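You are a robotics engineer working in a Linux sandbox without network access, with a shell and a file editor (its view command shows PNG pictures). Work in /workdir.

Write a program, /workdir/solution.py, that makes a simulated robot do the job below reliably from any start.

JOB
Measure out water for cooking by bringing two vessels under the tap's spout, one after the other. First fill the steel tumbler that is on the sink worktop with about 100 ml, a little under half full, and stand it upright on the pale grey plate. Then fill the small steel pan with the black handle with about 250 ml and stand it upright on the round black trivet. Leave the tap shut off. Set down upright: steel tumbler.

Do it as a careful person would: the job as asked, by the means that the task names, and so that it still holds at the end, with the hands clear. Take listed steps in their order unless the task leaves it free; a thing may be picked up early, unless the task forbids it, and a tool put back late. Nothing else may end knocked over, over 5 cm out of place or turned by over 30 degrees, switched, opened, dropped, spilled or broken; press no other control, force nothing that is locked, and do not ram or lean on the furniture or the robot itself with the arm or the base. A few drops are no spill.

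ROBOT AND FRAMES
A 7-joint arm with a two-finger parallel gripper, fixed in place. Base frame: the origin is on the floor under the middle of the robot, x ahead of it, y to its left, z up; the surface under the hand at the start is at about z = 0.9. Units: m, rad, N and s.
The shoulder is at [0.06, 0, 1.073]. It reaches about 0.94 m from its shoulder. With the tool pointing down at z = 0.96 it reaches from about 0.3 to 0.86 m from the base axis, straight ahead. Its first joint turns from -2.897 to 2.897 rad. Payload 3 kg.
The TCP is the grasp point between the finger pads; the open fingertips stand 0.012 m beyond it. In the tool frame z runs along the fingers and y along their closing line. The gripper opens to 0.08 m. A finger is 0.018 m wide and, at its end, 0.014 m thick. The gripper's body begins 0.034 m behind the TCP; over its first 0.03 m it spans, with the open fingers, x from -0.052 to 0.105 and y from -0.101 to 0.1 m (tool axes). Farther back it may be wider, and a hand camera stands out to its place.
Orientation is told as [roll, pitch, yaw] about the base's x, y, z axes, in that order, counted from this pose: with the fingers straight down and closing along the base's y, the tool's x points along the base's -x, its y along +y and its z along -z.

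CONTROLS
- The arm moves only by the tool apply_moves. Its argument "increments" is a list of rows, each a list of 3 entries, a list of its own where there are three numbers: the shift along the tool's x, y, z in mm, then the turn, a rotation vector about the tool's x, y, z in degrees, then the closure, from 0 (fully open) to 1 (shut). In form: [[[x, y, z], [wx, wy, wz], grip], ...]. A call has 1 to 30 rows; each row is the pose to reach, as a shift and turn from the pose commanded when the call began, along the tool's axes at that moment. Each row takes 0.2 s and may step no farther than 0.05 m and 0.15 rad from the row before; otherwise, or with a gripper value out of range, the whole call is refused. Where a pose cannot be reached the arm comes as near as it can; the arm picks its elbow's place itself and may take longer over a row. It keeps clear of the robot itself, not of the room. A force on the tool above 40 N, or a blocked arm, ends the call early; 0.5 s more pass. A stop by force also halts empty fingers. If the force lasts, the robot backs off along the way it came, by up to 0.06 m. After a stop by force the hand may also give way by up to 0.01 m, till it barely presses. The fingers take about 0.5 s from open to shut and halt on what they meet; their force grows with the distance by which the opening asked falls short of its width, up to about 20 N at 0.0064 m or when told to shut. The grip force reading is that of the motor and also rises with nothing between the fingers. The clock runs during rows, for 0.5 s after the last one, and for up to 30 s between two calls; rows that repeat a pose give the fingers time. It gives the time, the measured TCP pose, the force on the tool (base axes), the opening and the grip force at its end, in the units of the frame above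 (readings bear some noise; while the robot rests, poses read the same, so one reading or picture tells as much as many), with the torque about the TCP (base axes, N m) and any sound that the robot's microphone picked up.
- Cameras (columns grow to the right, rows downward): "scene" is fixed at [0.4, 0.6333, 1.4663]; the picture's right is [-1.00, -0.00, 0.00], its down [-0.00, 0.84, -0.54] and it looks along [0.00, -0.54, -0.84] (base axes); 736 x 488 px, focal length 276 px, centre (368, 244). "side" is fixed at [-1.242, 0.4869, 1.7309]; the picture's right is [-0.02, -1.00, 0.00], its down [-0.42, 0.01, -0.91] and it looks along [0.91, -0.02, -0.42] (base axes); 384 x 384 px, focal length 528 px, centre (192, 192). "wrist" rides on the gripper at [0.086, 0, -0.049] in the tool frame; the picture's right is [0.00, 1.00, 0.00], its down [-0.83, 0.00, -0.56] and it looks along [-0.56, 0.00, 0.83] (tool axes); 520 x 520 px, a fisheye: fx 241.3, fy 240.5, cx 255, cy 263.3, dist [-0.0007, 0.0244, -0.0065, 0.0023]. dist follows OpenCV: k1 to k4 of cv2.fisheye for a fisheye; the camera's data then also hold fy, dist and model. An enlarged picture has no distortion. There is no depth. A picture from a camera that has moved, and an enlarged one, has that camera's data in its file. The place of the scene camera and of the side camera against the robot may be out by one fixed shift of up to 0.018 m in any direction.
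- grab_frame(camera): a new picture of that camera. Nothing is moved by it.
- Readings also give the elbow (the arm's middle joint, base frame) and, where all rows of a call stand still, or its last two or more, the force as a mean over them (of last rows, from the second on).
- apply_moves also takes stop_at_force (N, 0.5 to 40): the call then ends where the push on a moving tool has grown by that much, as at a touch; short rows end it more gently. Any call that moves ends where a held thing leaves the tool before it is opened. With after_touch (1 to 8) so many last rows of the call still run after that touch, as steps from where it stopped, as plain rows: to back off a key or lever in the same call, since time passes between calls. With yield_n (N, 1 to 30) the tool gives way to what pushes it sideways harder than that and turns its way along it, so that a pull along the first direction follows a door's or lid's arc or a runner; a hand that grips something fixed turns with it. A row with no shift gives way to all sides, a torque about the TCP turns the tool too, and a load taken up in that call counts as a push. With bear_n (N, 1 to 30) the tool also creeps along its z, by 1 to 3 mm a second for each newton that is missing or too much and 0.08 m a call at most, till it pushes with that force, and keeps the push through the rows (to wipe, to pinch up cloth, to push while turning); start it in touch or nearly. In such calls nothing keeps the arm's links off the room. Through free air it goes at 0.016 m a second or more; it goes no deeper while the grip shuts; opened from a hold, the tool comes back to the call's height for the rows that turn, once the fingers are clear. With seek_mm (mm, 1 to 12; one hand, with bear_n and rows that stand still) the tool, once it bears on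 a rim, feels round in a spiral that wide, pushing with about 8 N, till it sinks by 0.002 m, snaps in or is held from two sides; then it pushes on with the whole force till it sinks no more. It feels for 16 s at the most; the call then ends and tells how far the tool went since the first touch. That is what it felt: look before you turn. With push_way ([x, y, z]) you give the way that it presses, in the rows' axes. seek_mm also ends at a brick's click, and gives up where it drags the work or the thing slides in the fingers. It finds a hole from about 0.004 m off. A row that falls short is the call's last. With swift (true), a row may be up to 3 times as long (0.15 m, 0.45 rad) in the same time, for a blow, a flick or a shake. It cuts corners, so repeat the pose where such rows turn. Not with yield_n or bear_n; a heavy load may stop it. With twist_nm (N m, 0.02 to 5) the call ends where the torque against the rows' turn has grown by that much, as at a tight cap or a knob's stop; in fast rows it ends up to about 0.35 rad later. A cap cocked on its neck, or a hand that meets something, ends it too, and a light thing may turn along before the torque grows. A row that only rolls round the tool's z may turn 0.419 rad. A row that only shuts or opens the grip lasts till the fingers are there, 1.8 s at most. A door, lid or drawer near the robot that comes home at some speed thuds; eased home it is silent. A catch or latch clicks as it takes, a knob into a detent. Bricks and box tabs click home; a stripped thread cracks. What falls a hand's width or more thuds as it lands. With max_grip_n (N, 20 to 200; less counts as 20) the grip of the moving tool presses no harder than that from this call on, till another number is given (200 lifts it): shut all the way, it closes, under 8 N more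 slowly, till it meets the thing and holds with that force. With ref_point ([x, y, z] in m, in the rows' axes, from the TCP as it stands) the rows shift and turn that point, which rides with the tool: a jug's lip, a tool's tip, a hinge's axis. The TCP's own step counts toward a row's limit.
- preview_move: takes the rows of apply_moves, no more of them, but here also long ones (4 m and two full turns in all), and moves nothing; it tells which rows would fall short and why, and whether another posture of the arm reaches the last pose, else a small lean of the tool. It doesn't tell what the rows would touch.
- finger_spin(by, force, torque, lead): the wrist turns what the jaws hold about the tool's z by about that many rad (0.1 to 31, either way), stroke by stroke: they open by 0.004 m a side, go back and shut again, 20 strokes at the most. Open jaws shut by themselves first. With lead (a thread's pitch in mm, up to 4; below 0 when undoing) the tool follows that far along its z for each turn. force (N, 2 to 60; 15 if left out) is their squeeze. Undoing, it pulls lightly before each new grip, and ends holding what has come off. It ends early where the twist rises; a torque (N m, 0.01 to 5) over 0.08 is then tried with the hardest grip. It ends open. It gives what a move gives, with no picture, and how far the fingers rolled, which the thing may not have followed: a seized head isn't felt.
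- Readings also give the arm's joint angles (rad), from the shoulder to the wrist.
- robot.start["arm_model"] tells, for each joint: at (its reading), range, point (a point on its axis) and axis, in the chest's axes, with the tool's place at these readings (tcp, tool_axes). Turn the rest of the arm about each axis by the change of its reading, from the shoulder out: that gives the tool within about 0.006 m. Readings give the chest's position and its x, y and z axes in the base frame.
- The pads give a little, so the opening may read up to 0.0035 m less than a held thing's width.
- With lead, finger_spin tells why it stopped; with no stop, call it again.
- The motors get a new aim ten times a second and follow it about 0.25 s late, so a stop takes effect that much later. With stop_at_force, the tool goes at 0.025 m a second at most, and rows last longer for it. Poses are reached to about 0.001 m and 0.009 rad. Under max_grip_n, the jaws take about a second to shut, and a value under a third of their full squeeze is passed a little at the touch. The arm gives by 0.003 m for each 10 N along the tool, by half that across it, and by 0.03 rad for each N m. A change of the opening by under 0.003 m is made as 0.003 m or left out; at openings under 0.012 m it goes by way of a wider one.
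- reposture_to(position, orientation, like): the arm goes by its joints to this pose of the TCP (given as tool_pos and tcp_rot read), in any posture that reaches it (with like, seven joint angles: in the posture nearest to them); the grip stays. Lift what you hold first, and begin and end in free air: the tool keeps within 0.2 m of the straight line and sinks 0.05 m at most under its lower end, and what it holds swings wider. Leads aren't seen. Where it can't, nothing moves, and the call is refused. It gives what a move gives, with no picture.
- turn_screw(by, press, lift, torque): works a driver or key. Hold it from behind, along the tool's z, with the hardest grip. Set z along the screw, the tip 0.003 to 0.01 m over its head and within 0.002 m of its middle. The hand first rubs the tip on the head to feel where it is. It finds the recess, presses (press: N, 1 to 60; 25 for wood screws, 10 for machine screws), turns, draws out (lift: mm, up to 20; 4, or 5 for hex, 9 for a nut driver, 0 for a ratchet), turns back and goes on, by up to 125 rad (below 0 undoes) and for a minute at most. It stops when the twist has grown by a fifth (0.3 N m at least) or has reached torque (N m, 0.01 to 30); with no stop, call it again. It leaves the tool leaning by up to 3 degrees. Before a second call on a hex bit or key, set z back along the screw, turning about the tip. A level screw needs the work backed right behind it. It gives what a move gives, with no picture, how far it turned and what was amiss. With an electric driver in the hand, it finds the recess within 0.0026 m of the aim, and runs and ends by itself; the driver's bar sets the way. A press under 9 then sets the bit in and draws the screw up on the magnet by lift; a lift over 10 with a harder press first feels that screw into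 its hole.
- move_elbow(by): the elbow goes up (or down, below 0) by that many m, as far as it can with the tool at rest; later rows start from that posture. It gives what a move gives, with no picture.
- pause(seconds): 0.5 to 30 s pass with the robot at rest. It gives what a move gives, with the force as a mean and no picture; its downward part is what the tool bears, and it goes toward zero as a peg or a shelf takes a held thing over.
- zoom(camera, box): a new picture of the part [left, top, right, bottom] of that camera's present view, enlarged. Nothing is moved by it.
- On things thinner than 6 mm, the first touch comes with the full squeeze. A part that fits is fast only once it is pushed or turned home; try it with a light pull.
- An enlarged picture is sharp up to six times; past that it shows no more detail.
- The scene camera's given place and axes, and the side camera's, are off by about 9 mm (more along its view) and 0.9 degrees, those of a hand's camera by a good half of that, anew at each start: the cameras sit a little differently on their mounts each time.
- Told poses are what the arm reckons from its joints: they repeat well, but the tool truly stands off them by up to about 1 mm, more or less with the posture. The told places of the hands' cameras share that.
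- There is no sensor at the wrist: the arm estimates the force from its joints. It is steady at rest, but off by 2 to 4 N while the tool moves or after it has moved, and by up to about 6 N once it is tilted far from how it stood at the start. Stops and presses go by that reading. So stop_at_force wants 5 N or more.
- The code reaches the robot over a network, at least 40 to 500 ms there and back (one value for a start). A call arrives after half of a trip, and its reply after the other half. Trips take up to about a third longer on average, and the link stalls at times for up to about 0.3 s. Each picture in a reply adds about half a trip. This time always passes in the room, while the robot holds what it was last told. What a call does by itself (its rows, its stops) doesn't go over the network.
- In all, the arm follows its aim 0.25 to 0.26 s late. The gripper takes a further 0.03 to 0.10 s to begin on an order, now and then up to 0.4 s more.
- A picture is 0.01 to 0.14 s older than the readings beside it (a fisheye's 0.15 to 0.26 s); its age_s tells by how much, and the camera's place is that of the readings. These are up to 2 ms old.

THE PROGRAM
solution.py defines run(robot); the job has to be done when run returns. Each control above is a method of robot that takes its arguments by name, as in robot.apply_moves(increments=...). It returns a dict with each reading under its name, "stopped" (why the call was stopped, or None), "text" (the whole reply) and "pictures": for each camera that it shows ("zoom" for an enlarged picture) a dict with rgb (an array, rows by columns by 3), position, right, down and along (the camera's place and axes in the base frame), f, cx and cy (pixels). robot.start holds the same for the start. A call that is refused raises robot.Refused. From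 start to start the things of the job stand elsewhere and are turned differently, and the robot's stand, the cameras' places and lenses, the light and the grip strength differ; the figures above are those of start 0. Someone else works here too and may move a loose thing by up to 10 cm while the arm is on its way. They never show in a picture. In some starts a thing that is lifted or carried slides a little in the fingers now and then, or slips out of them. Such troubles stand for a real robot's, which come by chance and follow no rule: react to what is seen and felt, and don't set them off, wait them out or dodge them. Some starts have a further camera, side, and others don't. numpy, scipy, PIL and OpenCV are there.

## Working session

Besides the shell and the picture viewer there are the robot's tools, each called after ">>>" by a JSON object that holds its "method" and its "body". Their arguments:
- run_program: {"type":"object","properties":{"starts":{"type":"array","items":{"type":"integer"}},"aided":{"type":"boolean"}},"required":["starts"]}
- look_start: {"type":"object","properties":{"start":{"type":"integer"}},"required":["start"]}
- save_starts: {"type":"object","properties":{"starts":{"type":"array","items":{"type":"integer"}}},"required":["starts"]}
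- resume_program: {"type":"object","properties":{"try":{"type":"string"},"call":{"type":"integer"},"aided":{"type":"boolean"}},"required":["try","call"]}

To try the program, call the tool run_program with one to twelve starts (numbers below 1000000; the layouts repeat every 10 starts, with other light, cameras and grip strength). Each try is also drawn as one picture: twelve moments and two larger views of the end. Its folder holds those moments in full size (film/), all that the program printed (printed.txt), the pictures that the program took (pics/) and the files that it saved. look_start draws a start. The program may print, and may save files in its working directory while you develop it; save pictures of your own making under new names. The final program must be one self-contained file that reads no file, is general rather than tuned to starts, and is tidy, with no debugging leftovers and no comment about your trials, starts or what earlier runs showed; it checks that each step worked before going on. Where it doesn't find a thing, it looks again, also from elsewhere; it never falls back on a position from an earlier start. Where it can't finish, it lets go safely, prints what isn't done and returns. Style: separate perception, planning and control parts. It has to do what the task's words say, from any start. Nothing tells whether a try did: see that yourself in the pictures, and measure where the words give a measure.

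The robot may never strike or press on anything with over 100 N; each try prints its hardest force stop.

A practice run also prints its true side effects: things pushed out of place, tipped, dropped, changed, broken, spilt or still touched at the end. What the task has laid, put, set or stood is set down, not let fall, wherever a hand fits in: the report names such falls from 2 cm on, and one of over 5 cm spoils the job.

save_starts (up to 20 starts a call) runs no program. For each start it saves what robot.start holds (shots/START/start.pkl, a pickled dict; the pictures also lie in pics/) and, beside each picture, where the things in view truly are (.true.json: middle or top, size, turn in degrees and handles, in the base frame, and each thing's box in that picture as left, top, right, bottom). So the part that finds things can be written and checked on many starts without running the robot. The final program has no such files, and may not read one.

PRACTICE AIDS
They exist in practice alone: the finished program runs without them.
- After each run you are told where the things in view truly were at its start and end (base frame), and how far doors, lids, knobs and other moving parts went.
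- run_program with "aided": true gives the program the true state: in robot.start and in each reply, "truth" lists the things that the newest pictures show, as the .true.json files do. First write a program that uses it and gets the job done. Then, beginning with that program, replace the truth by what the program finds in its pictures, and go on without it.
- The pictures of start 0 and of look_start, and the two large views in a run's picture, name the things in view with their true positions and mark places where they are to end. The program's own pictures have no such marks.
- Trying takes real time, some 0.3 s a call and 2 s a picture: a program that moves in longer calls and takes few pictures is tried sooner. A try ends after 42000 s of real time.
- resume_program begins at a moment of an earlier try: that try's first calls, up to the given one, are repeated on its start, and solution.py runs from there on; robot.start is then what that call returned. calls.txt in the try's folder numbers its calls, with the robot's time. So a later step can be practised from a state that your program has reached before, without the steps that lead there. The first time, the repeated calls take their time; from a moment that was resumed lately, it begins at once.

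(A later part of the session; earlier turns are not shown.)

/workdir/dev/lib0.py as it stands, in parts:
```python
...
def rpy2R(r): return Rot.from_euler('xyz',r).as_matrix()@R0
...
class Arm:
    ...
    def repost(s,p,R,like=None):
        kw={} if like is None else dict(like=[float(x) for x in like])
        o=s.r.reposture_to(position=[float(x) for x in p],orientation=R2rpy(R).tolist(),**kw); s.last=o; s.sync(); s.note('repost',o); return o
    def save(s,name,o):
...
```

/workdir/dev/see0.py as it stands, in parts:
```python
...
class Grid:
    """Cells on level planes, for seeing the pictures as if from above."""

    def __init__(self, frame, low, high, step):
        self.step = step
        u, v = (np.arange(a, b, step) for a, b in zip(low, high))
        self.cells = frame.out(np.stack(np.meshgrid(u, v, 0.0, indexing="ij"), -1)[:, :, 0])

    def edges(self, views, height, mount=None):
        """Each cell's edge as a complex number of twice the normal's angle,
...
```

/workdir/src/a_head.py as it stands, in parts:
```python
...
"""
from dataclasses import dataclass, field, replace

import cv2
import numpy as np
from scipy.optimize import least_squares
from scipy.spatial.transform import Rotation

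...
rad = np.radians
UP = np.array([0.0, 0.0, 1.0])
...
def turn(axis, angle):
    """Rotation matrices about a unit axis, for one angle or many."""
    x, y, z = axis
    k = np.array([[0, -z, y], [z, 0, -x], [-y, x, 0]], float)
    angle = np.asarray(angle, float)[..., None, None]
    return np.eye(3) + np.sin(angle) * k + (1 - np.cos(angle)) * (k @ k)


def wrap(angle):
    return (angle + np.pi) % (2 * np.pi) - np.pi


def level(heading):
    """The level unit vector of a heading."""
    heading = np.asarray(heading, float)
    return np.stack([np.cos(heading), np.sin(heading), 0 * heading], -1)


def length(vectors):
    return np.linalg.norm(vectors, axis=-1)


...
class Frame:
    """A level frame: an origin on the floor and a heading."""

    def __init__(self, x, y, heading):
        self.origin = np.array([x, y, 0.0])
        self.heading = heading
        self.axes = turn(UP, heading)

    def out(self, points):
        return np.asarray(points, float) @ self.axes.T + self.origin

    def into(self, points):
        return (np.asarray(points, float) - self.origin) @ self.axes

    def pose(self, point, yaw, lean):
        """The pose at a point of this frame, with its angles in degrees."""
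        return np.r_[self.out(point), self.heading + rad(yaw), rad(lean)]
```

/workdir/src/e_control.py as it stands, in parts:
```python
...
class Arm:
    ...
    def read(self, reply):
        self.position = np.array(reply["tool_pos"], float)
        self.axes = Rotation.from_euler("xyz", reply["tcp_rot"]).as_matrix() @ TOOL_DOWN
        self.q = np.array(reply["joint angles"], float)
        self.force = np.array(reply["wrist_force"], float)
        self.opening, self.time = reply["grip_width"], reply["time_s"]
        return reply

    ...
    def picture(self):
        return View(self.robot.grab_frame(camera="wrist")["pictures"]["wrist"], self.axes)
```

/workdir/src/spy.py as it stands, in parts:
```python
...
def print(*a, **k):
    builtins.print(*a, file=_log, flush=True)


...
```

View /workdir/v/m.png

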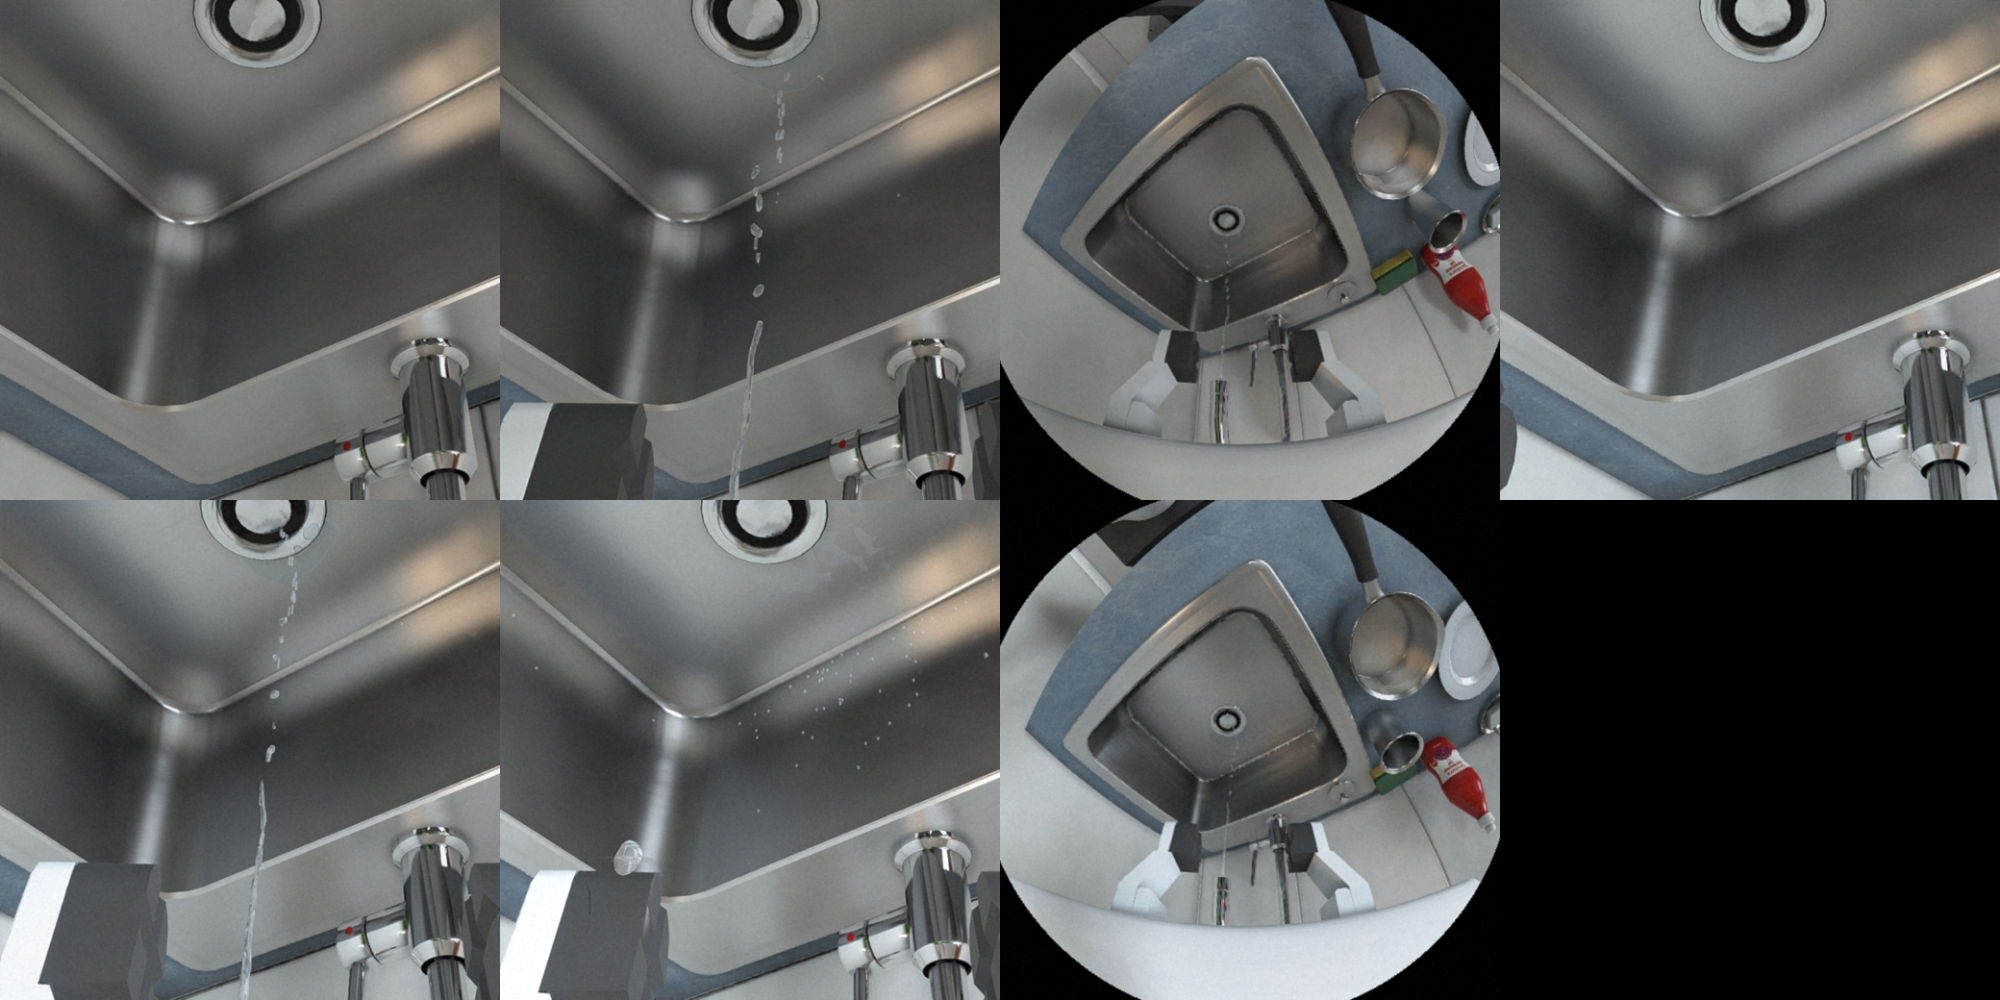

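```bash
cd /workdir/runs; ls 008_start0 016_start0 | head -80 | tr '\n' ' '; for r in 008_start0 008_start1 016_start0; do echo $r; cat $r/log.txt $r/printed.txt 2>/dev/null | grep -E "pause|flow|in stream" | sed -E 's/\([0-9]+s\)//; s/w 0.*//' | cut -c1-150; done
```

```text
008_start0: calls.txt film film.png p000.pkl p002.pkl p005.pkl p008.pkl p010.pkl p013.pkl p014.pkl p017.pkl p019.pkl p026.pkl p028.pkl p029.pkl p030.pkl p034.pkl p036.pkl p039.pkl p041.pkl p043.pkl p052.pkl p054.pkl p055.pkl p060.pkl p062.pkl p063.pkl p066.pkl p068.pkl p071.pkl p073.pkl p075.pkl p092.pkl p095.pkl p096.pkl p101.pkl p103.pkl p104.pkl p107.pkl p109.pkl pics printed.txt solution.py  016_start0: calls.txt film film.png p000.pkl p002.pkl p005.pkl p008.pkl p010.pkl p013.pkl p014.pkl p017.pkl p019.pkl p026.pkl p030.pkl p032.pkl p035.pkl p037.pkl p039.pkl p062.pkl p065.pkl p066.pkl p071.pkl p074.pkl p075.pkl p077.pkl p078.pkl p080.pkl p081.pkl pics printed.txt solution.py 008_start0
  #45 pause t 82.5  p [0.6211, 0.2799, 0.9704] r [0.0, -0.874, 1.131] F [1.9, 0.0, -0.8] T [-0.05, 0.2, 0.2] 
  #46 pause t 83.8  p [0.6211, 0.2799, 0.9703] r [0.0, -0.874, 1.131] F [1.9, 0.1, -1.0] T [-0.06, 0.19, 0.2] 
  #47 pause t 85.1  p [0.6211, 0.2799, 0.9703] r [0.0, -0.874, 1.131] F [1.9, 0.0, -1.1] T [-0.06, 0.19, 0.2] 
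  #48 pause t 86.4  p [0.6211, 0.2799, 0.9703] r [0.0, -0.874, 1.131] F [1.9, 0.1, -1.2] T [-0.07, 0.2, 0.2] 
  #49 pause t 87.7  p [0.6211, 0.2799, 0.9703] r [0.0, -0.874, 1.131] F [2.0, 0.1, -1.3] T [-0.07, 0.2, 0.2] 
  #50 pause t 89.1  p [0.6211, 0.2799, 0.9702] r [0.0, -0.874, 1.131] F [2.0, 0.0, -1.5] T [-0.07, 0.2, 0.21] 
flow 9.98 left 0.62
in stream 10.30
  #77 pause t 135.5  p [0.5067, 0.3006, 0.9701] r [0.005, 0.489, 3.058] F [1.6, 1.3, -3.8] T [-0.11, 0.51, 0.0] 
  #78 pause t 136.8  p [0.5067, 0.3006, 0.97] r [0.005, 0.489, 3.058] F [1.6, 1.3, -3.9] T [-0.11, 0.51, 0.0] 
  #79 pause t 138.1  p [0.5067, 0.3006, 0.97] r [0.005, 0.487, 3.058] F [1.5, 1.3, -4.0] T [-0.11, 0.51, 0.0] 
  #80 pause t 139.4  p [0.5067, 0.3006, 0.9699] r [0.005, 0.487, 3.058] F [1.5, 1.3, -4.2] T [-0.11, 0.52, -0.01] 
  #81 pause t 140.7  p [0.5067, 0.3006, 0.9699] r [0.005, 0.487, 3.058] F [1.6, 1.3, -4.2] T [-0.11, 0.54, -0.01] 
  #82 pause t 142.0  p [0.5067, 0.3006, 0.9698] r [0.005, 0.487, 3.058] F [1.6, 1.3, -4.3] T [-0.11, 0.55, 0.0] 
  #83 pause t 143.3  p [0.5067, 0.3006, 0.9701] r [0.005, 0.494, 3.058] F [1.1, 0.4, -4.7] T [-0.06, 0.47, 0.05] 
  #84 pause t 144.6  p [0.5068, 0.3006, 0.97] r [0.004, 0.492, 3.058] F [1.1, 0.3, -4.8] T [-0.05, 0.48, 0.05] 
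  #85 pause t 145.9  p [0.5068, 0.3006, 0.97] r [0.004, 0.492, 3.058] F [1.1, 0.4, -5.0] T [-0.05, 0.5, 0.04] 
  #86 pause t 147.2  p [0.5068, 0.3006, 0.9699] r [0.004, 0.492, 3.058] F [1.1, 0.3, -5.2] T [-0.05, 0.5, 0.05] 
  #87 pause t 148.4  p [0.5068, 0.3006, 0.9699] r [0.004, 0.492, 3.058] F [1.1, 0.4, -5.2] T [-0.05, 0.52, 0.04] 
  #88 pause t 149.8  p [0.5068, 0.3006, 0.9698] r [0.004, 0.491, 3.058] F [1.2, 0.3, -5.4] T [-0.04, 0.54, 0.04] 
  #89 pause t 151.1  p [0.5068, 0.3006, 0.9698] r [0.004, 0.491, 3.058] F [1.1, 0.3, -5.5] T [-0.05, 0.55, 0.04] 
  #90 pause t 152.4  p [0.5068, 0.3006, 0.9698] r [0.004, 0.491, 3.058] F [1.1, 0.3, -5.7] T [-0.04, 0.56, 0.05] 
flow 11.92 left 1.27
in stream 21.20
008_start1
  #43 pause t 86.4  p [0.5885, -0.195, 0.9701] r [-0.007, -0.875, 0.529] F [-1.0, 6.0, -2.1] T [-0.59, -0.42, -0.39] 
  #44 pause t 87.8  p [0.5885, -0.195, 0.9701] r [-0.007, -0.875, 0.529] F [-1.0, 6.0, -2.2] T [-0.59, -0.42, -0.38] 
  #45 pause t 89.2  p [0.5885, -0.195, 0.9701] r [-0.007, -0.875, 0.529] F [-1.0, 6.0, -2.4] T [-0.58, -0.41, -0.38] 
  #46 pause t 90.6  p [0.5885, -0.195, 0.9701] r [-0.007, -0.875, 0.529] F [-1.0, 6.0, -2.4] T [-0.58, -0.4, -0.38] 
  #47 pause t 92.0  p [0.5885, -0.1948, 0.9699] r [-0.007, -0.875, 0.529] F [-1.0, 6.0, -2.6] T [-0.6, -0.41, -0.38] 
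  #48 pause t 93.4  p [0.5885, -0.1948, 0.9699] r [-0.007, -0.875, 0.529] F [-0.9, 6.0, -2.7] T [-0.6, -0.41, -0.39] 
  #49 pause t 94.8  p [0.5885, -0.1948, 0.9699] r [-0.007, -0.875, 0.529] F [-0.9, 6.0, -2.8] T [-0.59, -0.41, -0.39] 
flow 8.58 left 0.25
in stream 12.00
  #77 pause t 145.7  p [0.5381, -0.085, 0.9704] r [0.005, 0.494, 2.092] F [1.0, 1.9, -3.9] T [-0.23, 0.0, -0.13] 
  #78 pause t 147.1  p [0.5381, -0.085, 0.9703] r [0.005, 0.494, 2.092] F [1.0, 1.9, -3.9] T [-0.22, 0.01, -0.12] 
  #79 pause t 148.5  p [0.5381, -0.085, 0.9703] r [0.005, 0.494, 2.092] F [1.0, 1.8, -4.0] T [-0.21, 0.0, -0.11] 
  #80 pause t 149.8  p [0.5381, -0.085, 0.9703] r [0.005, 0.494, 2.092] F [1.0, 1.9, -4.1] T [-0.21, 0.02, -0.12] 
  #81 pause t 151.2  p [0.5381, -0.085, 0.9702] r [0.005, 0.494, 2.092] F [1.0, 1.9, -4.3] T [-0.19, 0.01, -0.13] 
  #82 pause t 152.7  p [0.5381, -0.085, 0.9702] r [0.005, 0.492, 2.093] F [1.0, 1.8, -4.4] T [-0.18, 0.03, -0.14] 
  #83 pause t 154.1  p [0.5381, -0.085, 0.9701] r [0.005, 0.492, 2.093] F [1.0, 1.9, -4.6] T [-0.18, 0.03, -0.13] 
  #84 pause t 155.4  p [0.5381, -0.085, 0.9701] r [0.005, 0.492, 2.093] F [1.0, 1.8, -4.7] T [-0.17, 0.04, -0.14] 
  #85 pause t 156.8  p [0.5381, -0.085, 0.9701] r [0.005, 0.492, 2.093] F [1.0, 1.8, -4.8] T [-0.15, 0.06, -0.13] 
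  #86 pause t 158.2  p [0.5381, -0.085, 0.97] r [0.005, 0.491, 2.093] F [1.0, 1.9, -4.9] T [-0.15, 0.06, -0.13] 
  #87 pause t 159.6  p [0.5381, -0.085, 0.97] r [0.005, 0.491, 2.093] F [1.0, 1.9, -5.1] T [-0.13, 0.05, -0.13] 
  #88 pause t 161.0  p [0.5382, -0.085, 0.97] r [0.005, 0.491, 2.093] F [1.0, 1.9, -5.2] T [-0.12, 0.07, -0.12] 
  #89 pause t 162.4  p [0.5382, -0.085, 0.97] r [0.005, 0.491, 2.093] F [1.0, 1.9, -5.4] T [-0.11, 0.07, -0.14] 
  #90 pause t 163.8  p [0.5382, -0.085, 0.97] r [0.005, 0.491, 2.093] F [1.0, 2.0, -5.5] T [-0.1, 0.07, -0.13] 
  #91 pause t 165.2  p [0.5382, -0.0851, 0.9699] r [0.005, 0.489, 2.093] F [1.0, 2.0, -5.6] T [-0.09, 0.09, -0.13] 
  #92 pause t 166.8  p [0.5382, -0.0851, 0.9699] r [0.005, 0.489, 2.093] F [1.0, 1.9, -5.7] T [-0.08, 0.09, -0.13] 
  #93 pause t 168.2  p [0.5382, -0.0851, 0.9698] r [0.005, 0.489, 2.093] F [1.0, 1.9, -5.8] T [-0.07, 0.1, -0.12] 
flow 9.34 left 1.26
in stream 27.10
016_start0
  #41 pause t 77.6  p [0.4721, 0.2754, 0.9704] r [0.007, 0.139, -3.06] F [1.2, -0.2, -4.2] T [-0.07, 0.56, 0.02] 
  #42 pause t 78.9  p [0.4721, 0.2754, 0.9703] r [0.007, 0.139, -3.06] F [1.2, -0.3, -4.4] T [-0.06, 0.58, 0.02] 
  #43 pause t 80.1  p [0.4721, 0.2754, 0.9703] r [0.007, 0.139, -3.06] F [1.1, -0.3, -4.6] T [-0.06, 0.58, 0.02] 
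  #44 pause t 81.4  p [0.4721, 0.2754, 0.9702] r [0.007, 0.138, -3.059] F [1.1, -0.3, -4.6] T [-0.06, 0.61, 0.02] 
  #45 pause t 82.8  p [0.4721, 0.2754, 0.9701] r [0.007, 0.138, -3.059] F [1.1, -0.2, -4.9] T [-0.07, 0.65, 0.01] 
  #46 pause t 84.0  p [0.4717, 0.2756, 0.9705] r [0.009, 0.147, -3.06] F [0.2, 0.7, -5.9] T [-0.13, 0.6, -0.03] 
  #47 pause t 85.4  p [0.4717, 0.2756, 0.9704] r [0.009, 0.145, -3.06] F [0.1, 0.6, -6.1] T [-0.13, 0.61, -0.03] 
  #48 pause t 86.7  p [0.4717, 0.2756, 0.9704] r [0.009, 0.145, -3.06] F [0.2, 0.6, -6.2] T [-0.13, 0.65, -0.03] 
  #49 pause t 88.0  p [0.4717, 0.2756, 0.9703] r [0.009, 0.145, -3.06] F [0.3, 0.7, -6.4] T [-0.14, 0.68, -0.04] 
  #50 pause t 89.2  p [0.4717, 0.2756, 0.9703] r [0.009, 0.143, -3.06] F [0.3, 0.6, -6.6] T [-0.13, 0.71, -0.03] 
  #51 pause t 90.5  p [0.4717, 0.2756, 0.9702] r [0.009, 0.143, -3.06] F [0.3, 0.7, -6.8] T [-0.14, 0.72, -0.03] 
  #52 pause t 91.8  p [0.4716, 0.2756, 0.9701] r [0.009, 0.141, -3.06] F [0.2, 0.6, -6.9] T [-0.14, 0.75, -0.03] 
  #53 pause t 93.1  p [0.4717, 0.2756, 0.9701] r [0.009, 0.141, -3.06] F [0.3, 0.6, -7.0] T [-0.13, 0.76, -0.03] 
  #54 pause t 94.4  p [0.4716, 0.2756, 0.9701] r [0.009, 0.141, -3.06] F [0.2, 0.6, -7.1] T [-0.14, 0.77, -0.03] 
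  #55 pause t 95.7  p [0.4716, 0.2756, 0.97] r [0.009, 0.139, -3.059] F [0.2, 0.6, -7.3] T [-0.14, 0.79, -0.03] 
  #56 pause t 97.0  p [0.4714, 0.2756, 0.9698] r [0.009, 0.139, -3.059] F [0.2, 0.6, -7.5] T [-0.14, 0.82, -0.03] 
  #57 pause t 98.3  p [0.4714, 0.2756, 0.9698] r [0.009, 0.139, -3.059] F [0.2, 0.6, -7.7] T [-0.15, 0.84, -0.03] 
  #58 pause t 99.6  p [0.4714, 0.2756, 0.9697] r [0.009, 0.138, -3.059] F [0.3, 0.7, -7.9] T [-0.16, 0.86, -0.03] 
  #59 pause t 100.9  p [0.4714, 0.2756, 0.9697] r [0.009, 0.138, -3.059] F [0.2, 0.6, -8.1] T [-0.16, 0.88, -0.02] 
  #60 pause t 102.2  p [0.4714, 0.2756, 0.9696] r [0.009, 0.136, -3.059] F [0.2, 0.6, -8.3] T [-0.16, 0.91, -0.02] 
flow 16.84 left 1.11
in stream 28.80
```

```bash
cd /workdir/runs; for r in 008_start1 016_start0; do echo $r; cat $r/printed.txt | grep -A16 -E "^levergrip" | grep -vE "grab_|plan" | sed -E 's/\([0-9]+s\)//; s/ q \[.*//; s/, .tilt.*//' | cut -c1-170; done
```

```text
008_start1
levergrip
  #19 apply t 41.3  p [0.7876, -0.2545, 1.0381] r [0.042, -1.135, 0.579] F [-0.6, 5.8, -1.6] T [-0.03, -0.2, -0.5] w 0.0118 29.9
      TRUE tap lever [0.788, -0.248, 0.972] tilt None yaw None now 0.2 in tool [0.058 0.004 0.032]
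  #20 apply t 43.2  p [0.7783, -0.2546, 1.0375] r [-0.141, -1.222, 0.747] F [2.2, 4.4, -3.6] T [0.16, -0.31, -0.5] w 0.0118 30.2
      TRUE tap lever [0.786, -0.248, 0.972] tilt None yaw None now 6.4 in tool [0.058 0.004 0.032]
lever asked 6.5 is 6.2
  #21 apply t 44.4  p [0.7782, -0.2546, 1.0375] r [-0.138, -1.222, 0.743] F [-0.4, 4.0, -3.6] T [0.16, -0.42, -0.51] w 0.0118 29.8
      TRUE tap lever [0.786, -0.248, 0.972] tilt None yaw None now 6.5 in tool [0.058 0.004 0.032]
  #22 apply t 45.6  p [0.7779, -0.2537, 1.0372] r [-0.168, -1.218, 0.77] F [-0.6, 6.9, -4.0] T [-0.26, -0.65, -0.66] w 0.0396 0.0
  #23 apply t 47.7  p [0.7326, -0.2848, 1.0625] r [-0.004, -1.133, 0.609] F [-1.3, 7.5, -3.9] T [-0.33, -0.77, -0.63] w 0.0396 0.1
leverafter
   upright [-0.58  0.46 -0.    1.68  1.37  1.03 -2.  ] gap 0.028 dev 0.002
  #25 repos t 49.9  p [0.7331, -0.2848, 1.0626] r [-0.004, -1.133, 0.609] F [-2.3, 6.1, -2.7] T [-0.26, -0.55, -0.5] w 0.0396 0.0
  #26 apply t 55.7  p [0.4362, -0.0406, 1.1702] r [0.004, -0.086, -0.607] F [-1.1, -0.8, -1.0] T [0.07, -0.31, -0.02] w 0.0396 0.1
--
levergrip
  #114 apply t 212.4  p [0.779, -0.2536, 1.0379] r [-0.054, -1.396, 0.665] F [-0.5, 6.6, -2.9] T [-0.33, -0.63, -0.58] w 0.0115 30.1
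      TRUE tap lever [0.786, -0.248, 0.972] tilt None yaw None now 6.7 in tool [0.063 0.001 0.02 ]
  #115 apply t 214.5  p [0.7892, -0.2537, 1.0384] r [0.227, -1.284, 0.394] F [-7.4, 7.9, -1.9] T [-0.52, -0.92, -0.58] w 0.0115 29.6
      TRUE tap lever [0.788, -0.248, 0.972] tilt None yaw None now -0.0 in tool [0.063 0.001 0.021]
lever asked -1.5 is -0.6
  #116 apply t 215.6  p [0.7892, -0.2537, 1.0384] r [0.232, -1.276, 0.393] F [-11.1, 8.3, -2.0] T [-0.54, -1.07, -0.54] w 0.0115 30.1
lever asked -2.4 is -0.6
  #117 apply t 216.7  p [0.7892, -0.2536, 1.0384] r [0.246, -1.26, 0.377] F [-19.5, 9.0, -2.0] T [-0.53, -1.05, -0.64] w 0.0115 29.6
lever asked -3.4 is -0.6
  #118 apply t 217.8  p [0.7893, -0.2536, 1.0384] r [0.265, -1.243, 0.363] F [-22.6, 10.1, -0.9] T [-0.79, -1.01, -0.59] w 0.0118 29.5
lever asked -4.3 is -0.6
  #119 apply t 218.9  p [0.7894, -0.2535, 1.0385] r [0.27, -1.232, 0.354] F [-25.5, 10.6, -1.3] T [-0.75, -1.01, -0.53] w 0.012 30.7
lever asked -5.2 is -0.7
  #120 apply t 220.4  p [0.7896, -0.2534, 1.0386] r [0.22, -1.265, 0.398] F [-10.7, 7.0, -2.4] T [-0.92, -0.65, -0.78] w 0.0115 30.2
  #121 apply t 222.1  p [0.7897, -0.2533, 1.0386] r [0.216, -1.26, 0.403] F [-2.2, 6.6, -3.2] T [-0.15, -0.76, -0.65] w 0.0403 0.1
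016_start0
levergrip
  #20 apply t 41.7  p [0.8065, 0.3774, 1.0374] r [0.028, -1.22, 1.365] F [4.1, -1.5, -1.3] T [0.24, 0.51, 0.55] w 0.0122 20.0
  #21 apply t 43.9  p [0.798, 0.3689, 1.0365] r [-0.346, -1.339, 1.726] F [5.1, 4.0, -0.9] T [0.17, 0.59, 0.5] w 0.0122 19.8
      TRUE tap lever [0.801, 0.38, 0.972] tilt None yaw None now 8.4 in tool [0.06  0.004 0.025]
lever asked 9.0 is 8.1
  #22 apply t 44.9  p [0.7973, 0.3681, 1.0364] r [-0.391, -1.346, 1.771] F [6.0, 4.6, -0.9] T [0.21, 0.59, 0.63] w 0.0122 20.4
      TRUE tap lever [0.801, 0.38, 0.972] tilt None yaw None now 9.1 in tool [0.06  0.004 0.025]
lever asked 9.9 is 8.8
  #23 apply t 45.9  p [0.7973, 0.368, 1.0365] r [-0.347, -1.344, 1.728] F [3.8, 1.7, -1.1] T [0.44, 0.64, 0.52] w 0.012 20.2
  #24 apply t 47.1  p [0.7972, 0.3681, 1.0366] r [-0.379, -1.333, 1.759] F [3.3, 1.6, -0.8] T [0.18, 0.3, 0.5] w 0.04 0.0
  #25 apply t 49.3  p [0.7879, 0.3129, 1.0573] r [0.012, -1.225, 1.384] F [1.6, 0.4, -1.2] T [0.13, 0.25, 0.17] w 0.04 0.1
leverafter
  #27 apply t 50.9  p [0.7878, 0.3132, 1.0571] r [0.012, -1.225, 1.384] F [1.6, 0.5, -1.0] T [0.11, 0.26, 0.17] w 0.0559 0.0
  #28 apply t 55.5  p [0.4393, 0.208, 1.0422] r [0.004, -0.325, 2.447] F [-0.6, -2.9, 0.2] T [0.27, -0.05, -0.11] w 0.0559 0.0
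```

```bash
cd /workdir/src; mkdir -p old; cp *.py old/; python3 - <<'E'
s=open('a_head.py').read()
s=s.replace('from dataclasses import dataclass, field, replace\n','import time\nfrom dataclasses import dataclass, replace\n').replace('from scipy.optimize import least_squares\n','')
s=s.replace('''    """A level frame: an origin on the floor and a heading."""

    def __init__(self, x, y, heading):
        self.origin = np.array([x, y, 0.0])
''','''    """A level frame: an origin and a heading."""

    def __init__(self, origin, heading=0.0):
        self.origin = np.array(origin, float)
''')
open('a_head.py','w').write(s)
E
cat > b_shapes.py <<'E'


# ------------------------------------------------------- the things' shapes

# Cues are mixes of the logarithms of red, green and blue. The worktop is
# bluer than all that stands on it.
BLUE, LIGHT = np.array([-1.0, 0.0, 1.0]), np.full(3, 1 / 3)


@dataclass
class Edge:
    """A line of points. Seen from above, its cue is greater on its right
    side; without a cue any contrast counts."""
    points: np.ndarray
    cue: np.ndarray = None


def ring(radius, height, cue):
    return Edge(radius * level(rad(np.arange(0, 360, 5))) + height * UP, cue)


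def lines(corners, cue):
    """Straight edges from corner to corner, without the corners."""
    corners = np.array(corners, float)
    return [Edge(np.linspace(a, b, int(length(b - a) / 0.01))[2:-2], cue)
            for a, b in zip(corners, corners[1:])]


# The sink's frame has its origin on the floor under the tap's column, x
# toward the back wall and y to the left.
TOP, BASIN_FLOOR = 0.9, 0.72
BACK_WALL, FRONT_EDGE, SIDE_WALL = 0.0697, -0.55, -0.307
FLANGE = [(-0.46, 0.249), (-0.46, -0.253), (0.0526, -0.253), (0.0526, 0.249), (-0.46, 0.249)]
WORKTOP = [(FRONT_EDGE, 0.7), (FRONT_EDGE, SIDE_WALL), (BACK_WALL, SIDE_WALL), (BACK_WALL, 0.7)]
SINK_OUTLINE = (lines([(u, v, TOP + 0.0006) for u, v in FLANGE], BLUE)
                + lines([(u, v, TOP) for u, v in WORKTOP], -BLUE))
BASIN = (-0.422, -0.205), (-0.06, 0.205)
OUTLET = np.array([-0.19, 0.0, 1.11])
SPOUT = [(0, 0, TOP)] + [(0.095 * (np.cos(a) - 1), 0, 1.162 + 0.095 * np.sin(a))
                         for a in np.linspace(0, np.pi, 7)] + [(-0.19, 0, 1.118)]
LEVER_HUB = np.array([0.0, -0.065, 0.952])
LEVER_ARM = 0.086                # from the hub to where the lever is held
TOWEL_RAIL = (0.0, 0.33, 1.44), (0.0, 0.69, 1.44)
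ROBOT_POLE = (-0.169, 0.179, 0.7), (-0.169, 0.179, 1.55), (0.0, 0.2, 1.55)


@dataclass
class Thing:
    """A round, upright thing. Its frame has its origin in the middle of its
    foot and heads away from its handle, if it has one."""
    name: str
    radius: float
    height: float
    rings: tuple = ()
    wall: tuple = ()             # (radius, height) up its side
    handle: tuple = ()           # (reach, height, half width) along the handle
    floor: float = 0.0           # height at which other things stand on it
    red: tuple = ()              # (radius, height) of its red parts
    frame: Frame = None

    @property
    def place(self):
        return self.frame.origin

    def at(self, origin, heading=0.0):
        return replace(self, frame=Frame(origin, heading))


TUMBLER = Thing("steel tumbler", 0.039, 0.094,
                rings=(ring(0.0324, 0.0888, LIGHT), ring(0.0397, 0.0926, -LIGHT)),
                wall=((0.0275, 0.02), (0.0335, 0.085)))
PAN = Thing("pan", 0.072, 0.072, rings=(ring(0.0695, 0.0718, BLUE - LIGHT / 2),),
            handle=((0.105, 0.0623, 0.0113), (0.165, 0.0782, 0.0155), (0.2, 0.0875, 0.0155)))
PLATE = Thing("plate", 0.098, 0.022, rings=(ring(0.0981, 0.019, BLUE - LIGHT / 2),), floor=0.005)
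TRIVET = Thing("trivet", 0.09, 0.018, rings=(ring(0.0908, 0.0141, BLUE + LIGHT / 2),), floor=0.018)
MIXER = Thing("mixer", 0.11, 0.39, red=((0.06, 0.03), (0.06, 0.07), (0.05, 0.11)))
BOTTLE = Thing("bottle", 0.04, 0.225, red=((0.015, 0.01), (0.015, 0.14), (0.008, 0.185)))
E
cat > c_see.py <<'E'


# -------------------------------------------------------------- perception

class View:
    """A picture of the hand's camera. The mount is the error of that camera's
    seat: a shift and a rotation vector in the tool's axes."""

    def __init__(self, picture, tool, mount):
        self.lens, self.tool, self.mount = picture, tool, mount
        self.position = np.array(picture["position"], float)
        self.axes = np.array([picture[k] for k in ("right", "down", "along")], float).T
        self.shade = cv2.GaussianBlur(np.log(picture["rgb"] + np.float32(12)), (0, 0), 0.7)

    def project(self, points, mount=None):
        """Pixels of points, and which of them the picture shows."""
        lens, mount = self.lens, self.mount if mount is None else mount
        rays = points - self.position - self.tool @ mount[:3]
        axes = Rotation.from_rotvec(self.tool @ mount[3:]).as_matrix() @ self.axes
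        x, y, z = np.moveaxis(rays @ axes, -1, 0)
        off = np.hypot(x, y) + 1e-9
        angle = np.arctan2(off, z)
        if lens.get("model") == "fisheye":
            bent = angle * np.polyval([*lens["dist"][::-1], 1], angle ** 2)
        else:
            bent = np.tan(np.minimum(angle, 1.4))
        pixels = np.stack([lens["cx"] + lens["f"] * bent * x / off,
                           lens["cy"] + lens.get("fy", lens["f"]) * bent * y / off], -1)
        inside = ((pixels > 2) & (pixels < np.array(self.shade.shape[1::-1]) - 3)).all(-1)
        past_hand = rays @ self.tool[:, 2] > -0.3 * (rays @ self.tool[:, 0])
        return pixels, inside & past_hand & (angle < 1.08)

    def sample(self, pixels):
        """The colours at a two-dimensional array of pixels."""
        return cv2.remap(self.shade, pixels.astype(np.float32), None, cv2.INTER_LINEAR,
                         borderMode=cv2.BORDER_REPLICATE)

    def hidden(self, points, things):
        """Which points lie behind one of the things."""
        rays, hidden = points - self.position, np.zeros(len(points), bool)
        for thing in things:
            for level_up in np.linspace(0.1, 1, 7) * thing.height:
                middle = thing.place + level_up * UP - self.position
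                share = middle[2] / (rays[:, 2] - 1e-9)
                hidden |= ((share > 0) & (share < 1)
                           & (length(share[:, None] * rays - middle) < thing.radius))
        return hidden

    def across(self, points, steps):
        """The colours at pixel steps across a line, the normals of its
        picture, and which points are shown."""
        pixels, shown = self.project(points)
        along = np.gradient(pixels, axis=0)
        along /= length(along)[:, None] + 1e-9
        normals = along[:, ::-1] * [-1, 1]
        comb = pixels[:, None] + steps[:, None] * normals[:, None]
        return (sum(self.sample(comb + side * along[:, None]) for side in (-1, 0, 1)) / 3,
                normals, shown)

    def trace(self, points, cue, reach):
        """For each point of an edge: how many pixels off the picture's edge
        lies, up to the reach, along which normal, how surely, and whether the
        point is shown at all."""
        steps = np.arange(-reach - 1, reach + 1.01, 0.25)
        colours, normals, shown = self.across(points, steps)
        rise, steps = colours[:, 8:] - colours[:, :-8], steps[4:-4]
        rise = length(rise) / 3 ** 0.5 if cue is None else rise @ cue
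        rise[:, 1:-1] *= (rise[:, 1:-1] >= rise[:, 2:]) & (rise[:, 1:-1] >= rise[:, :-2])
        rise[:, [0, -1]] = 0
        best = (rise * (1 - 0.4 * (steps / reach) ** 2)).argmax(1)
        sure = np.clip((rise[np.arange(len(best)), best] - 0.03) / 0.08, 0, 1)
        return steps[best], normals, sure * shown, shown


class Grid:
    """Cells on level planes, for seeing the pictures as if from above."""

    def __init__(self, frame, low, high, step):
        self.step = step
        u, v = (np.arange(a, b, step) for a, b in zip(low, high))
        self.cells = frame.out(np.stack(np.meshgrid(u, v, 0.0, indexing="ij"), -1)[:, :, 0])

    def mean(self, views, height, measure):
        """Each cell's measure of the colours, over the views that show it."""
        total, count = 0, 0
        for view in views:
            pixels, shown = view.project(self.cells + height * UP)
            total = total + shown * measure(view.sample(pixels))
            count = count + shown
        return total / np.maximum(count, min(len(views), 2))

    def slopes(self, views, height, cue):
        """The way that the cue grows, near 1 in length at a clear edge."""
        def slope(colours):
            rise = np.array(np.gradient(cv2.GaussianBlur(colours @ cue, (0, 0), 1.0)))
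            return rise / (np.hypot(*rise) + 0.02)
        return self.mean(views, height, slope)

    def match(self, slopes, edges):
        """How well edges fit the slopes, with their origin at each cell."""
        points = np.concatenate(edges)[:, :2]
        along = np.concatenate([np.gradient(edge, axis=0) for edge in edges])[:, :2]
        normals = along[:, ::-1] * [1, -1] / length(along)[:, None]
        cells = np.round(points / self.step).astype(int)
        half = np.abs(cells).max()
        stamp = np.zeros((2 * half + 1, 2 * half + 1, 2), np.float32)
        np.add.at(stamp, tuple((cells + half).T), normals / len(cells))
        return sum(cv2.filter2D(np.float32(slopes[k]), -1, stamp[..., k],
                                borderType=cv2.BORDER_CONSTANT) for k in (0, 1))

    def peaks(self, fit, count):
        """The cells that fit best, some way apart."""
        fit, found = fit.copy(), []
        for _ in range(count):
            found.append(self.cells.reshape(-1, 3)[fit.argmax()])
            fit[length(self.cells - found[-1]) < 0.025] = -np.inf
        return found


def outline(thing, view):
    """The edges of a thing that a view can show, in the thing's frame."""
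    camera = thing.frame.into(view.position)
    if thing.wall and camera[2] < thing.height + 0.025:
        radii, heights = np.linspace(*thing.wall, 24).T
        toward = np.arctan2(camera[1], camera[0])
        return [Edge(radii[:, None] * level(toward + side * np.arccos(
            np.minimum(radii / length(camera[:2]), 1))) + heights[:, None] * UP) for side in (-1, 1)]
    edges = list(thing.rings)
    if thing.handle:
        reaches, heights, widths = np.array(thing.handle).T
        x = np.linspace(0.105, 0.19, 24)
        left = np.c_[-x, np.interp(x, reaches, widths), np.interp(x, reaches, heights)]
        edges += [Edge(left, BLUE + LIGHT), Edge(left[::-1] * [1, -1, 1], BLUE + LIGHT)]
    return edges


def traces(frame, sights, reach, others):
    """Trace the edges of (view, edges) pairs within a reach in metres."""
    for view, edges in sights:
        for edge in edges:
            points = frame.out(edge.points)
            pixels = max(round(reach * view.lens["f"] / length(points - view.position).mean()), 2)
            offsets, normals, sure, shown = view.trace(points, edge.cue, pixels)
            shown &= ~view.hidden(points, others)
            yield view, edge, offsets, normals, sure * shown / np.hypot(1, 3 * offsets / pixels), shown


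def agreement(frame, sights, reach=0.001, others=()):
    """The share of the shown edges that the pictures bear out, and the share
    of the edges that is shown."""
    found, shown = (np.concatenate(part) for part in
                    zip(*[trace[-2:] for trace in traces(frame, sights, reach, others)]))
    return found.sum() / max(shown.sum(), 1), shown.mean()


def align(frame, sights, reaches, others=(), mount=None):
    """Shift and turn a frame till its edges lie on those of the pictures.
    A mount, if given, is corrected along with it."""
    def pixels(view, edge, x):
        placed = Frame((x[0], x[1], frame.origin[2]), x[2]).out(edge.points)
        return view.project(placed, None if mount is None else x[3:])[0]

    guess = np.r_[frame.origin[:2], frame.heading, [] if mount is None else np.zeros(6)]
    spread = np.array([0.01, 0.01, 0.1] + [0.005] * 3 + [0.008] * 3)[:len(guess)]
    x = np.r_[guess[:3], [] if mount is None else mount]
    for reach in reaches:
        rows, misses = [np.diag(1 / spread)], [(guess - x) / spread]
        for view, edge, offsets, normals, weights, _ in traces(frame, sights, reach, others):
            slopes = np.array([pixels(view, edge, x + step) for step in 1e-5 * np.eye(len(x))])
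            rows.append((((slopes - pixels(view, edge, x)) * normals).sum(2) * weights).T / 1e-5)
            misses.append(offsets * weights)
        x += np.linalg.lstsq(np.concatenate(rows), np.concatenate(misses), rcond=None)[0]
        frame = Frame((x[0], x[1], frame.origin[2]), x[2])
        if mount is not None:
            mount[:] = x[3:]
    return frame


def spot_sink(views):
    """The sink's frame, or None, from pictures taken anywhere near it."""
    grid = Grid(Frame((0, 0, 0)), (-0.6, -1.2), (1.5, 1.2), 0.008)
    slopes = [cv2.GaussianBlur(part, (0, 0), 1.0) for part in grid.slopes(views, TOP, BLUE)]
    edges = [edge.points[::int(edge.cue @ BLUE / 2)] for edge in SINK_OUTLINE]
    tries = []
    for heading in rad(np.arange(-120, 121, 2.0)):
        fit = grid.match(slopes, [Frame((0, 0, 0), heading).out(edge) for edge in edges])
        fit[grid.cells @ level(heading) < -FRONT_EDGE] = 0
        tries.append((fit.max(), Frame(grid.peaks(fit, 1)[0], heading)))
    sights = [(view, SINK_OUTLINE) for view in views]
    sink = align(max(tries, key=lambda t: t[0])[1], sights, (0.02, 0.02, 0.012, 0.012))
    score, shown = agreement(sink, sights, 0.012)
    print('   spot_sink %.2f %.2f %.2f' % (max(t[0] for t in tries), score, shown))  # DEV
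    return sink if score > 0.4 and shown > 0.3 else None


def measure_sink(sink, views, mount):
    """The sink's frame, or None, from pictures all round. Corrects the mount."""
    sights = [(view, SINK_OUTLINE) for view in views]
    sink = align(sink, sights, (0.03, 0.03, 0.02, 0.012, 0.008, 0.005, 0.003, 0.003), mount=mount)
    score, _ = agreement(sink, sights)
    print('   measure_sink %.2f' % score, np.round(mount * 1000, 1))  # DEV
    return sink if score > 0.5 else None


def confirm(thing, views, others):
    """The thing as the pictures show it close to where it is thought to be,
    and how well they bear it out (None if they show too little of it)."""
    sights = [(view, outline(thing, view)) for view in views]
    if agreement(thing.frame, sights, others=others)[1] < 0.3:
        return thing, None
    frame = align(thing.frame, sights, (0.008, 0.006, 0.003, 0.002), others)
    return replace(thing, frame=frame), agreement(frame, sights, others=others)[0]


def search(shape, views, grid, others):
    """The best place for a thing that stands on the grid, and its score."""
    fit = sum(grid.match(grid.slopes(views, edge.points[0, 2], edge.cue), [edge.points])
              for edge in shape.rings)
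    found = []
    for place in grid.peaks(fit, 3):
        thing = shape.at(place)
        if shape.handle:
            sights = [(view, outline(thing, view)[-2:]) for view in views]
            thing = max((shape.at(place, heading) for heading in rad(np.arange(0, 360, 4))),
                        key=lambda t: np.prod(agreement(t.frame, sights, 0.008)))
        found.append(confirm(thing, views, others))
    return max(((thing, score or 0.0) for thing, score in found), key=lambda pair: pair[1])


def search_red(shape, views, grid, others):
    """A thing that is known by its red parts, or None."""
    def red(colours):
        return np.float32(colours[..., 0] - colours[..., 1:].max(-1) > 0.4)
    fit = sum(cv2.blur(np.float32(grid.mean(views, height, red)),
                       (2 * round(radius / grid.step) + 1,) * 2)
              for radius, height in shape.red) / len(shape.red)
    for other in others:
        fit[length(grid.cells - other.place) < other.radius + shape.radius] = 0
    print('   red', shape.name, fit.max())  # DEV
    return shape.at(grid.peaks(fit, 1)[0]) if fit.max() > 0.4 else None


def stream_share(view, sink):
    """Along how much of the fall from the outlet a thin, pale thread shows."""
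    fall = sink.out(np.linspace(OUTLET - 0.1 * UP, OUTLET - 0.22 * UP, 120))
    colours, _, shown = view.across(fall, np.arange(-30.0, 31.0))
    light = np.float32(colours @ LIGHT)
    thread = cv2.morphologyEx(light, cv2.MORPH_TOPHAT, np.ones((1, 17), np.uint8))
    return (thread[shown, 10:-10].max(1) > 0.1).mean()
E
cd ../dev; cat > data.py <<'E'
import pickle,glob,time,sys
from lib0 import rpy2R
for _f in ('a_head','b_shapes','c_see'): exec(open(f'/workdir/src/{_f}.py').read())
np.set_printoptions(precision=4,suppress=True,linewidth=200)
TAPS={1:(0.788,-0.189,0),3:(0.788,-0.239,0),7:(0.788,-0.239,0),9:(0.788,-0.239,0),0:(0.838,-0.238,45),2:(0.838,-0.238,45),5:(0.838,-0.238,45),4:(0.838,-0.188,45),8:(0.888,-0.188,45),6:(0.888,-0.238,45)}
def truesink(s):
    u,v,y=TAPS[s%10]; o=turn(UP,rad(y))@[u,v,0]; return Frame(o,rad(y))
TRUE_NAMES = {"steel tumbler": "steel tumbler", "pan": "milk pan", "plate": "side plate", "trivet": "trivet"}
def true_thing(truth, shape):
    t = truth[TRUE_NAMES[shape.name]]
    c = np.array(t["centre"]); heading = 0.0
    if shape.handle:
        heading = rad(t["yaw"]) + np.pi
        c = np.array(t["handles"][0]) + 0.16 * level(heading)
    return shape.at((c[0],c[1],t["foot_top_z"][0]),heading)
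def load(run):
    out=[]
    for f in sorted(glob.glob(f'/workdir/runs/{run}/p[0-9]*.pkl')):
        d=pickle.load(open(f,'rb')); d['axes']=rpy2R(d['tcp_rot']); d['file']=f; out.append(d)
    return out
def tagged(ds,tag,cam='wrist'): return [d for d in ds if d['tag'].startswith(tag) and cam in d['pictures']]
def sheet(ims,cols,name,H=None):
    if H: ims=[cv2.resize(i,(int(i.shape[1]*H/i.shape[0]),H),interpolation=cv2.INTER_AREA) for i in ims]
    W=max(i.shape[1] for i in ims); HH=max(i.shape[0] for i in ims)
    ims=[np.pad(i,((0,HH-i.shape[0]),(0,W-i.shape[1]),(0,0))) for i in ims]
    while len(ims)%cols: ims.append(np.zeros_like(ims[0]))
    cv2.imwrite('/workdir/v/'+name,np.vstack([np.hstack(ims[i:i+cols]) for i in range(0,len(ims),cols)])[...,::-1])
def mk(d,mount,cam='wrist'): return View(d['pictures'][cam],d['axes'],mount)
def overlay(v,things,others=(),sc=2):
    im=cv2.resize(v.lens['rgb'],None,fx=sc,fy=sc,interpolation=cv2.INTER_CUBIC)
    for t in things:
        for _,e,off,n,w,shown in traces(t.frame,[(v,outline(t,v))],0.001,[o for o in others if o.name!=t.name]):
            for a,k,s in zip(v.project(t.frame.out(e.points))[0],w,shown):
                if s: cv2.circle(im,tuple(((a+.5)*sc).astype(int).tolist()),1,(255,255,0) if k>0.4 else (255,0,255),-1)
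    return im
E
cat > t3.py <<'E'
exec(open('data.py').read())
_,_,M=pickle.load(open('cal.pkl','rb'))
def err(a,b): return '%5.1f %5.1f %5.2f'%(*((a.origin-b.origin)[:2]*1000),np.degrees(wrap(a.heading-b.heading)))
mounts={}
for s in range(20,30):
    ds=load(f'017_start{s}'); ts=truesink(s); mount=np.zeros(6); t0=time.time()
    sink=spot_sink([mk(ds[0],mount)]); print(s,'rough',err(sink,ts),'%.1fs'%(time.time()-t0))
    sv=tagged(ds,'survey'); views=[mk(d,mount) for d in sv]
    sink=measure_sink(sink,views,mount); print('   fine',err(sink,ts),'mount err',((mount-M[s-20])*1000).round(1),'%.1fs'%(time.time()-t0)); mounts[s]=mount
    grid=Grid(Frame(sink.origin+TOP*UP,sink.heading),(-0.65,0.1),(0.15,1.05),0.003)
    found=[]
    for sh in (PAN,TUMBLER,PLATE,TRIVET):
        t,score=search(sh,views,grid,found); found.append(t)
        print('   ',sh.name,err(t.frame,true_thing(sv[-1]['known'],sh).frame),'%.2f'%score,'%.1fs'%(time.time()-t0))
    for sh in (MIXER,BOTTLE):
        t=search_red(sh,views,grid,found[4:]); found.append(t); print('      ',sink.into(t.place))
pickle.dump(mounts,open('mounts.pkl','wb'))
E
python3 t3.py
```

```text
   spot_sink 0.34 0.38 1.00Traceback (most recent call last):
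  File "/workdir/dev/t3.py", line 7, in <module>
    sink=spot_sink([mk(ds[0],mount)]); print(s,'rough',err(sink,ts),'%.1fs'%(time.time()-t0))
                                                       ~~~^^^^^^^^^
  File "/workdir/dev/t3.py", line 3, in err
    def err(a,b): return '%5.1f %5.1f %5.2f'%(*((a.origin-b.origin)[:2]*1000),np.degrees(wrap(a.heading-b.heading)))
                                                 ^^^^^^^^
AttributeError: 'NoneType' object has no attribute 'origin'
```

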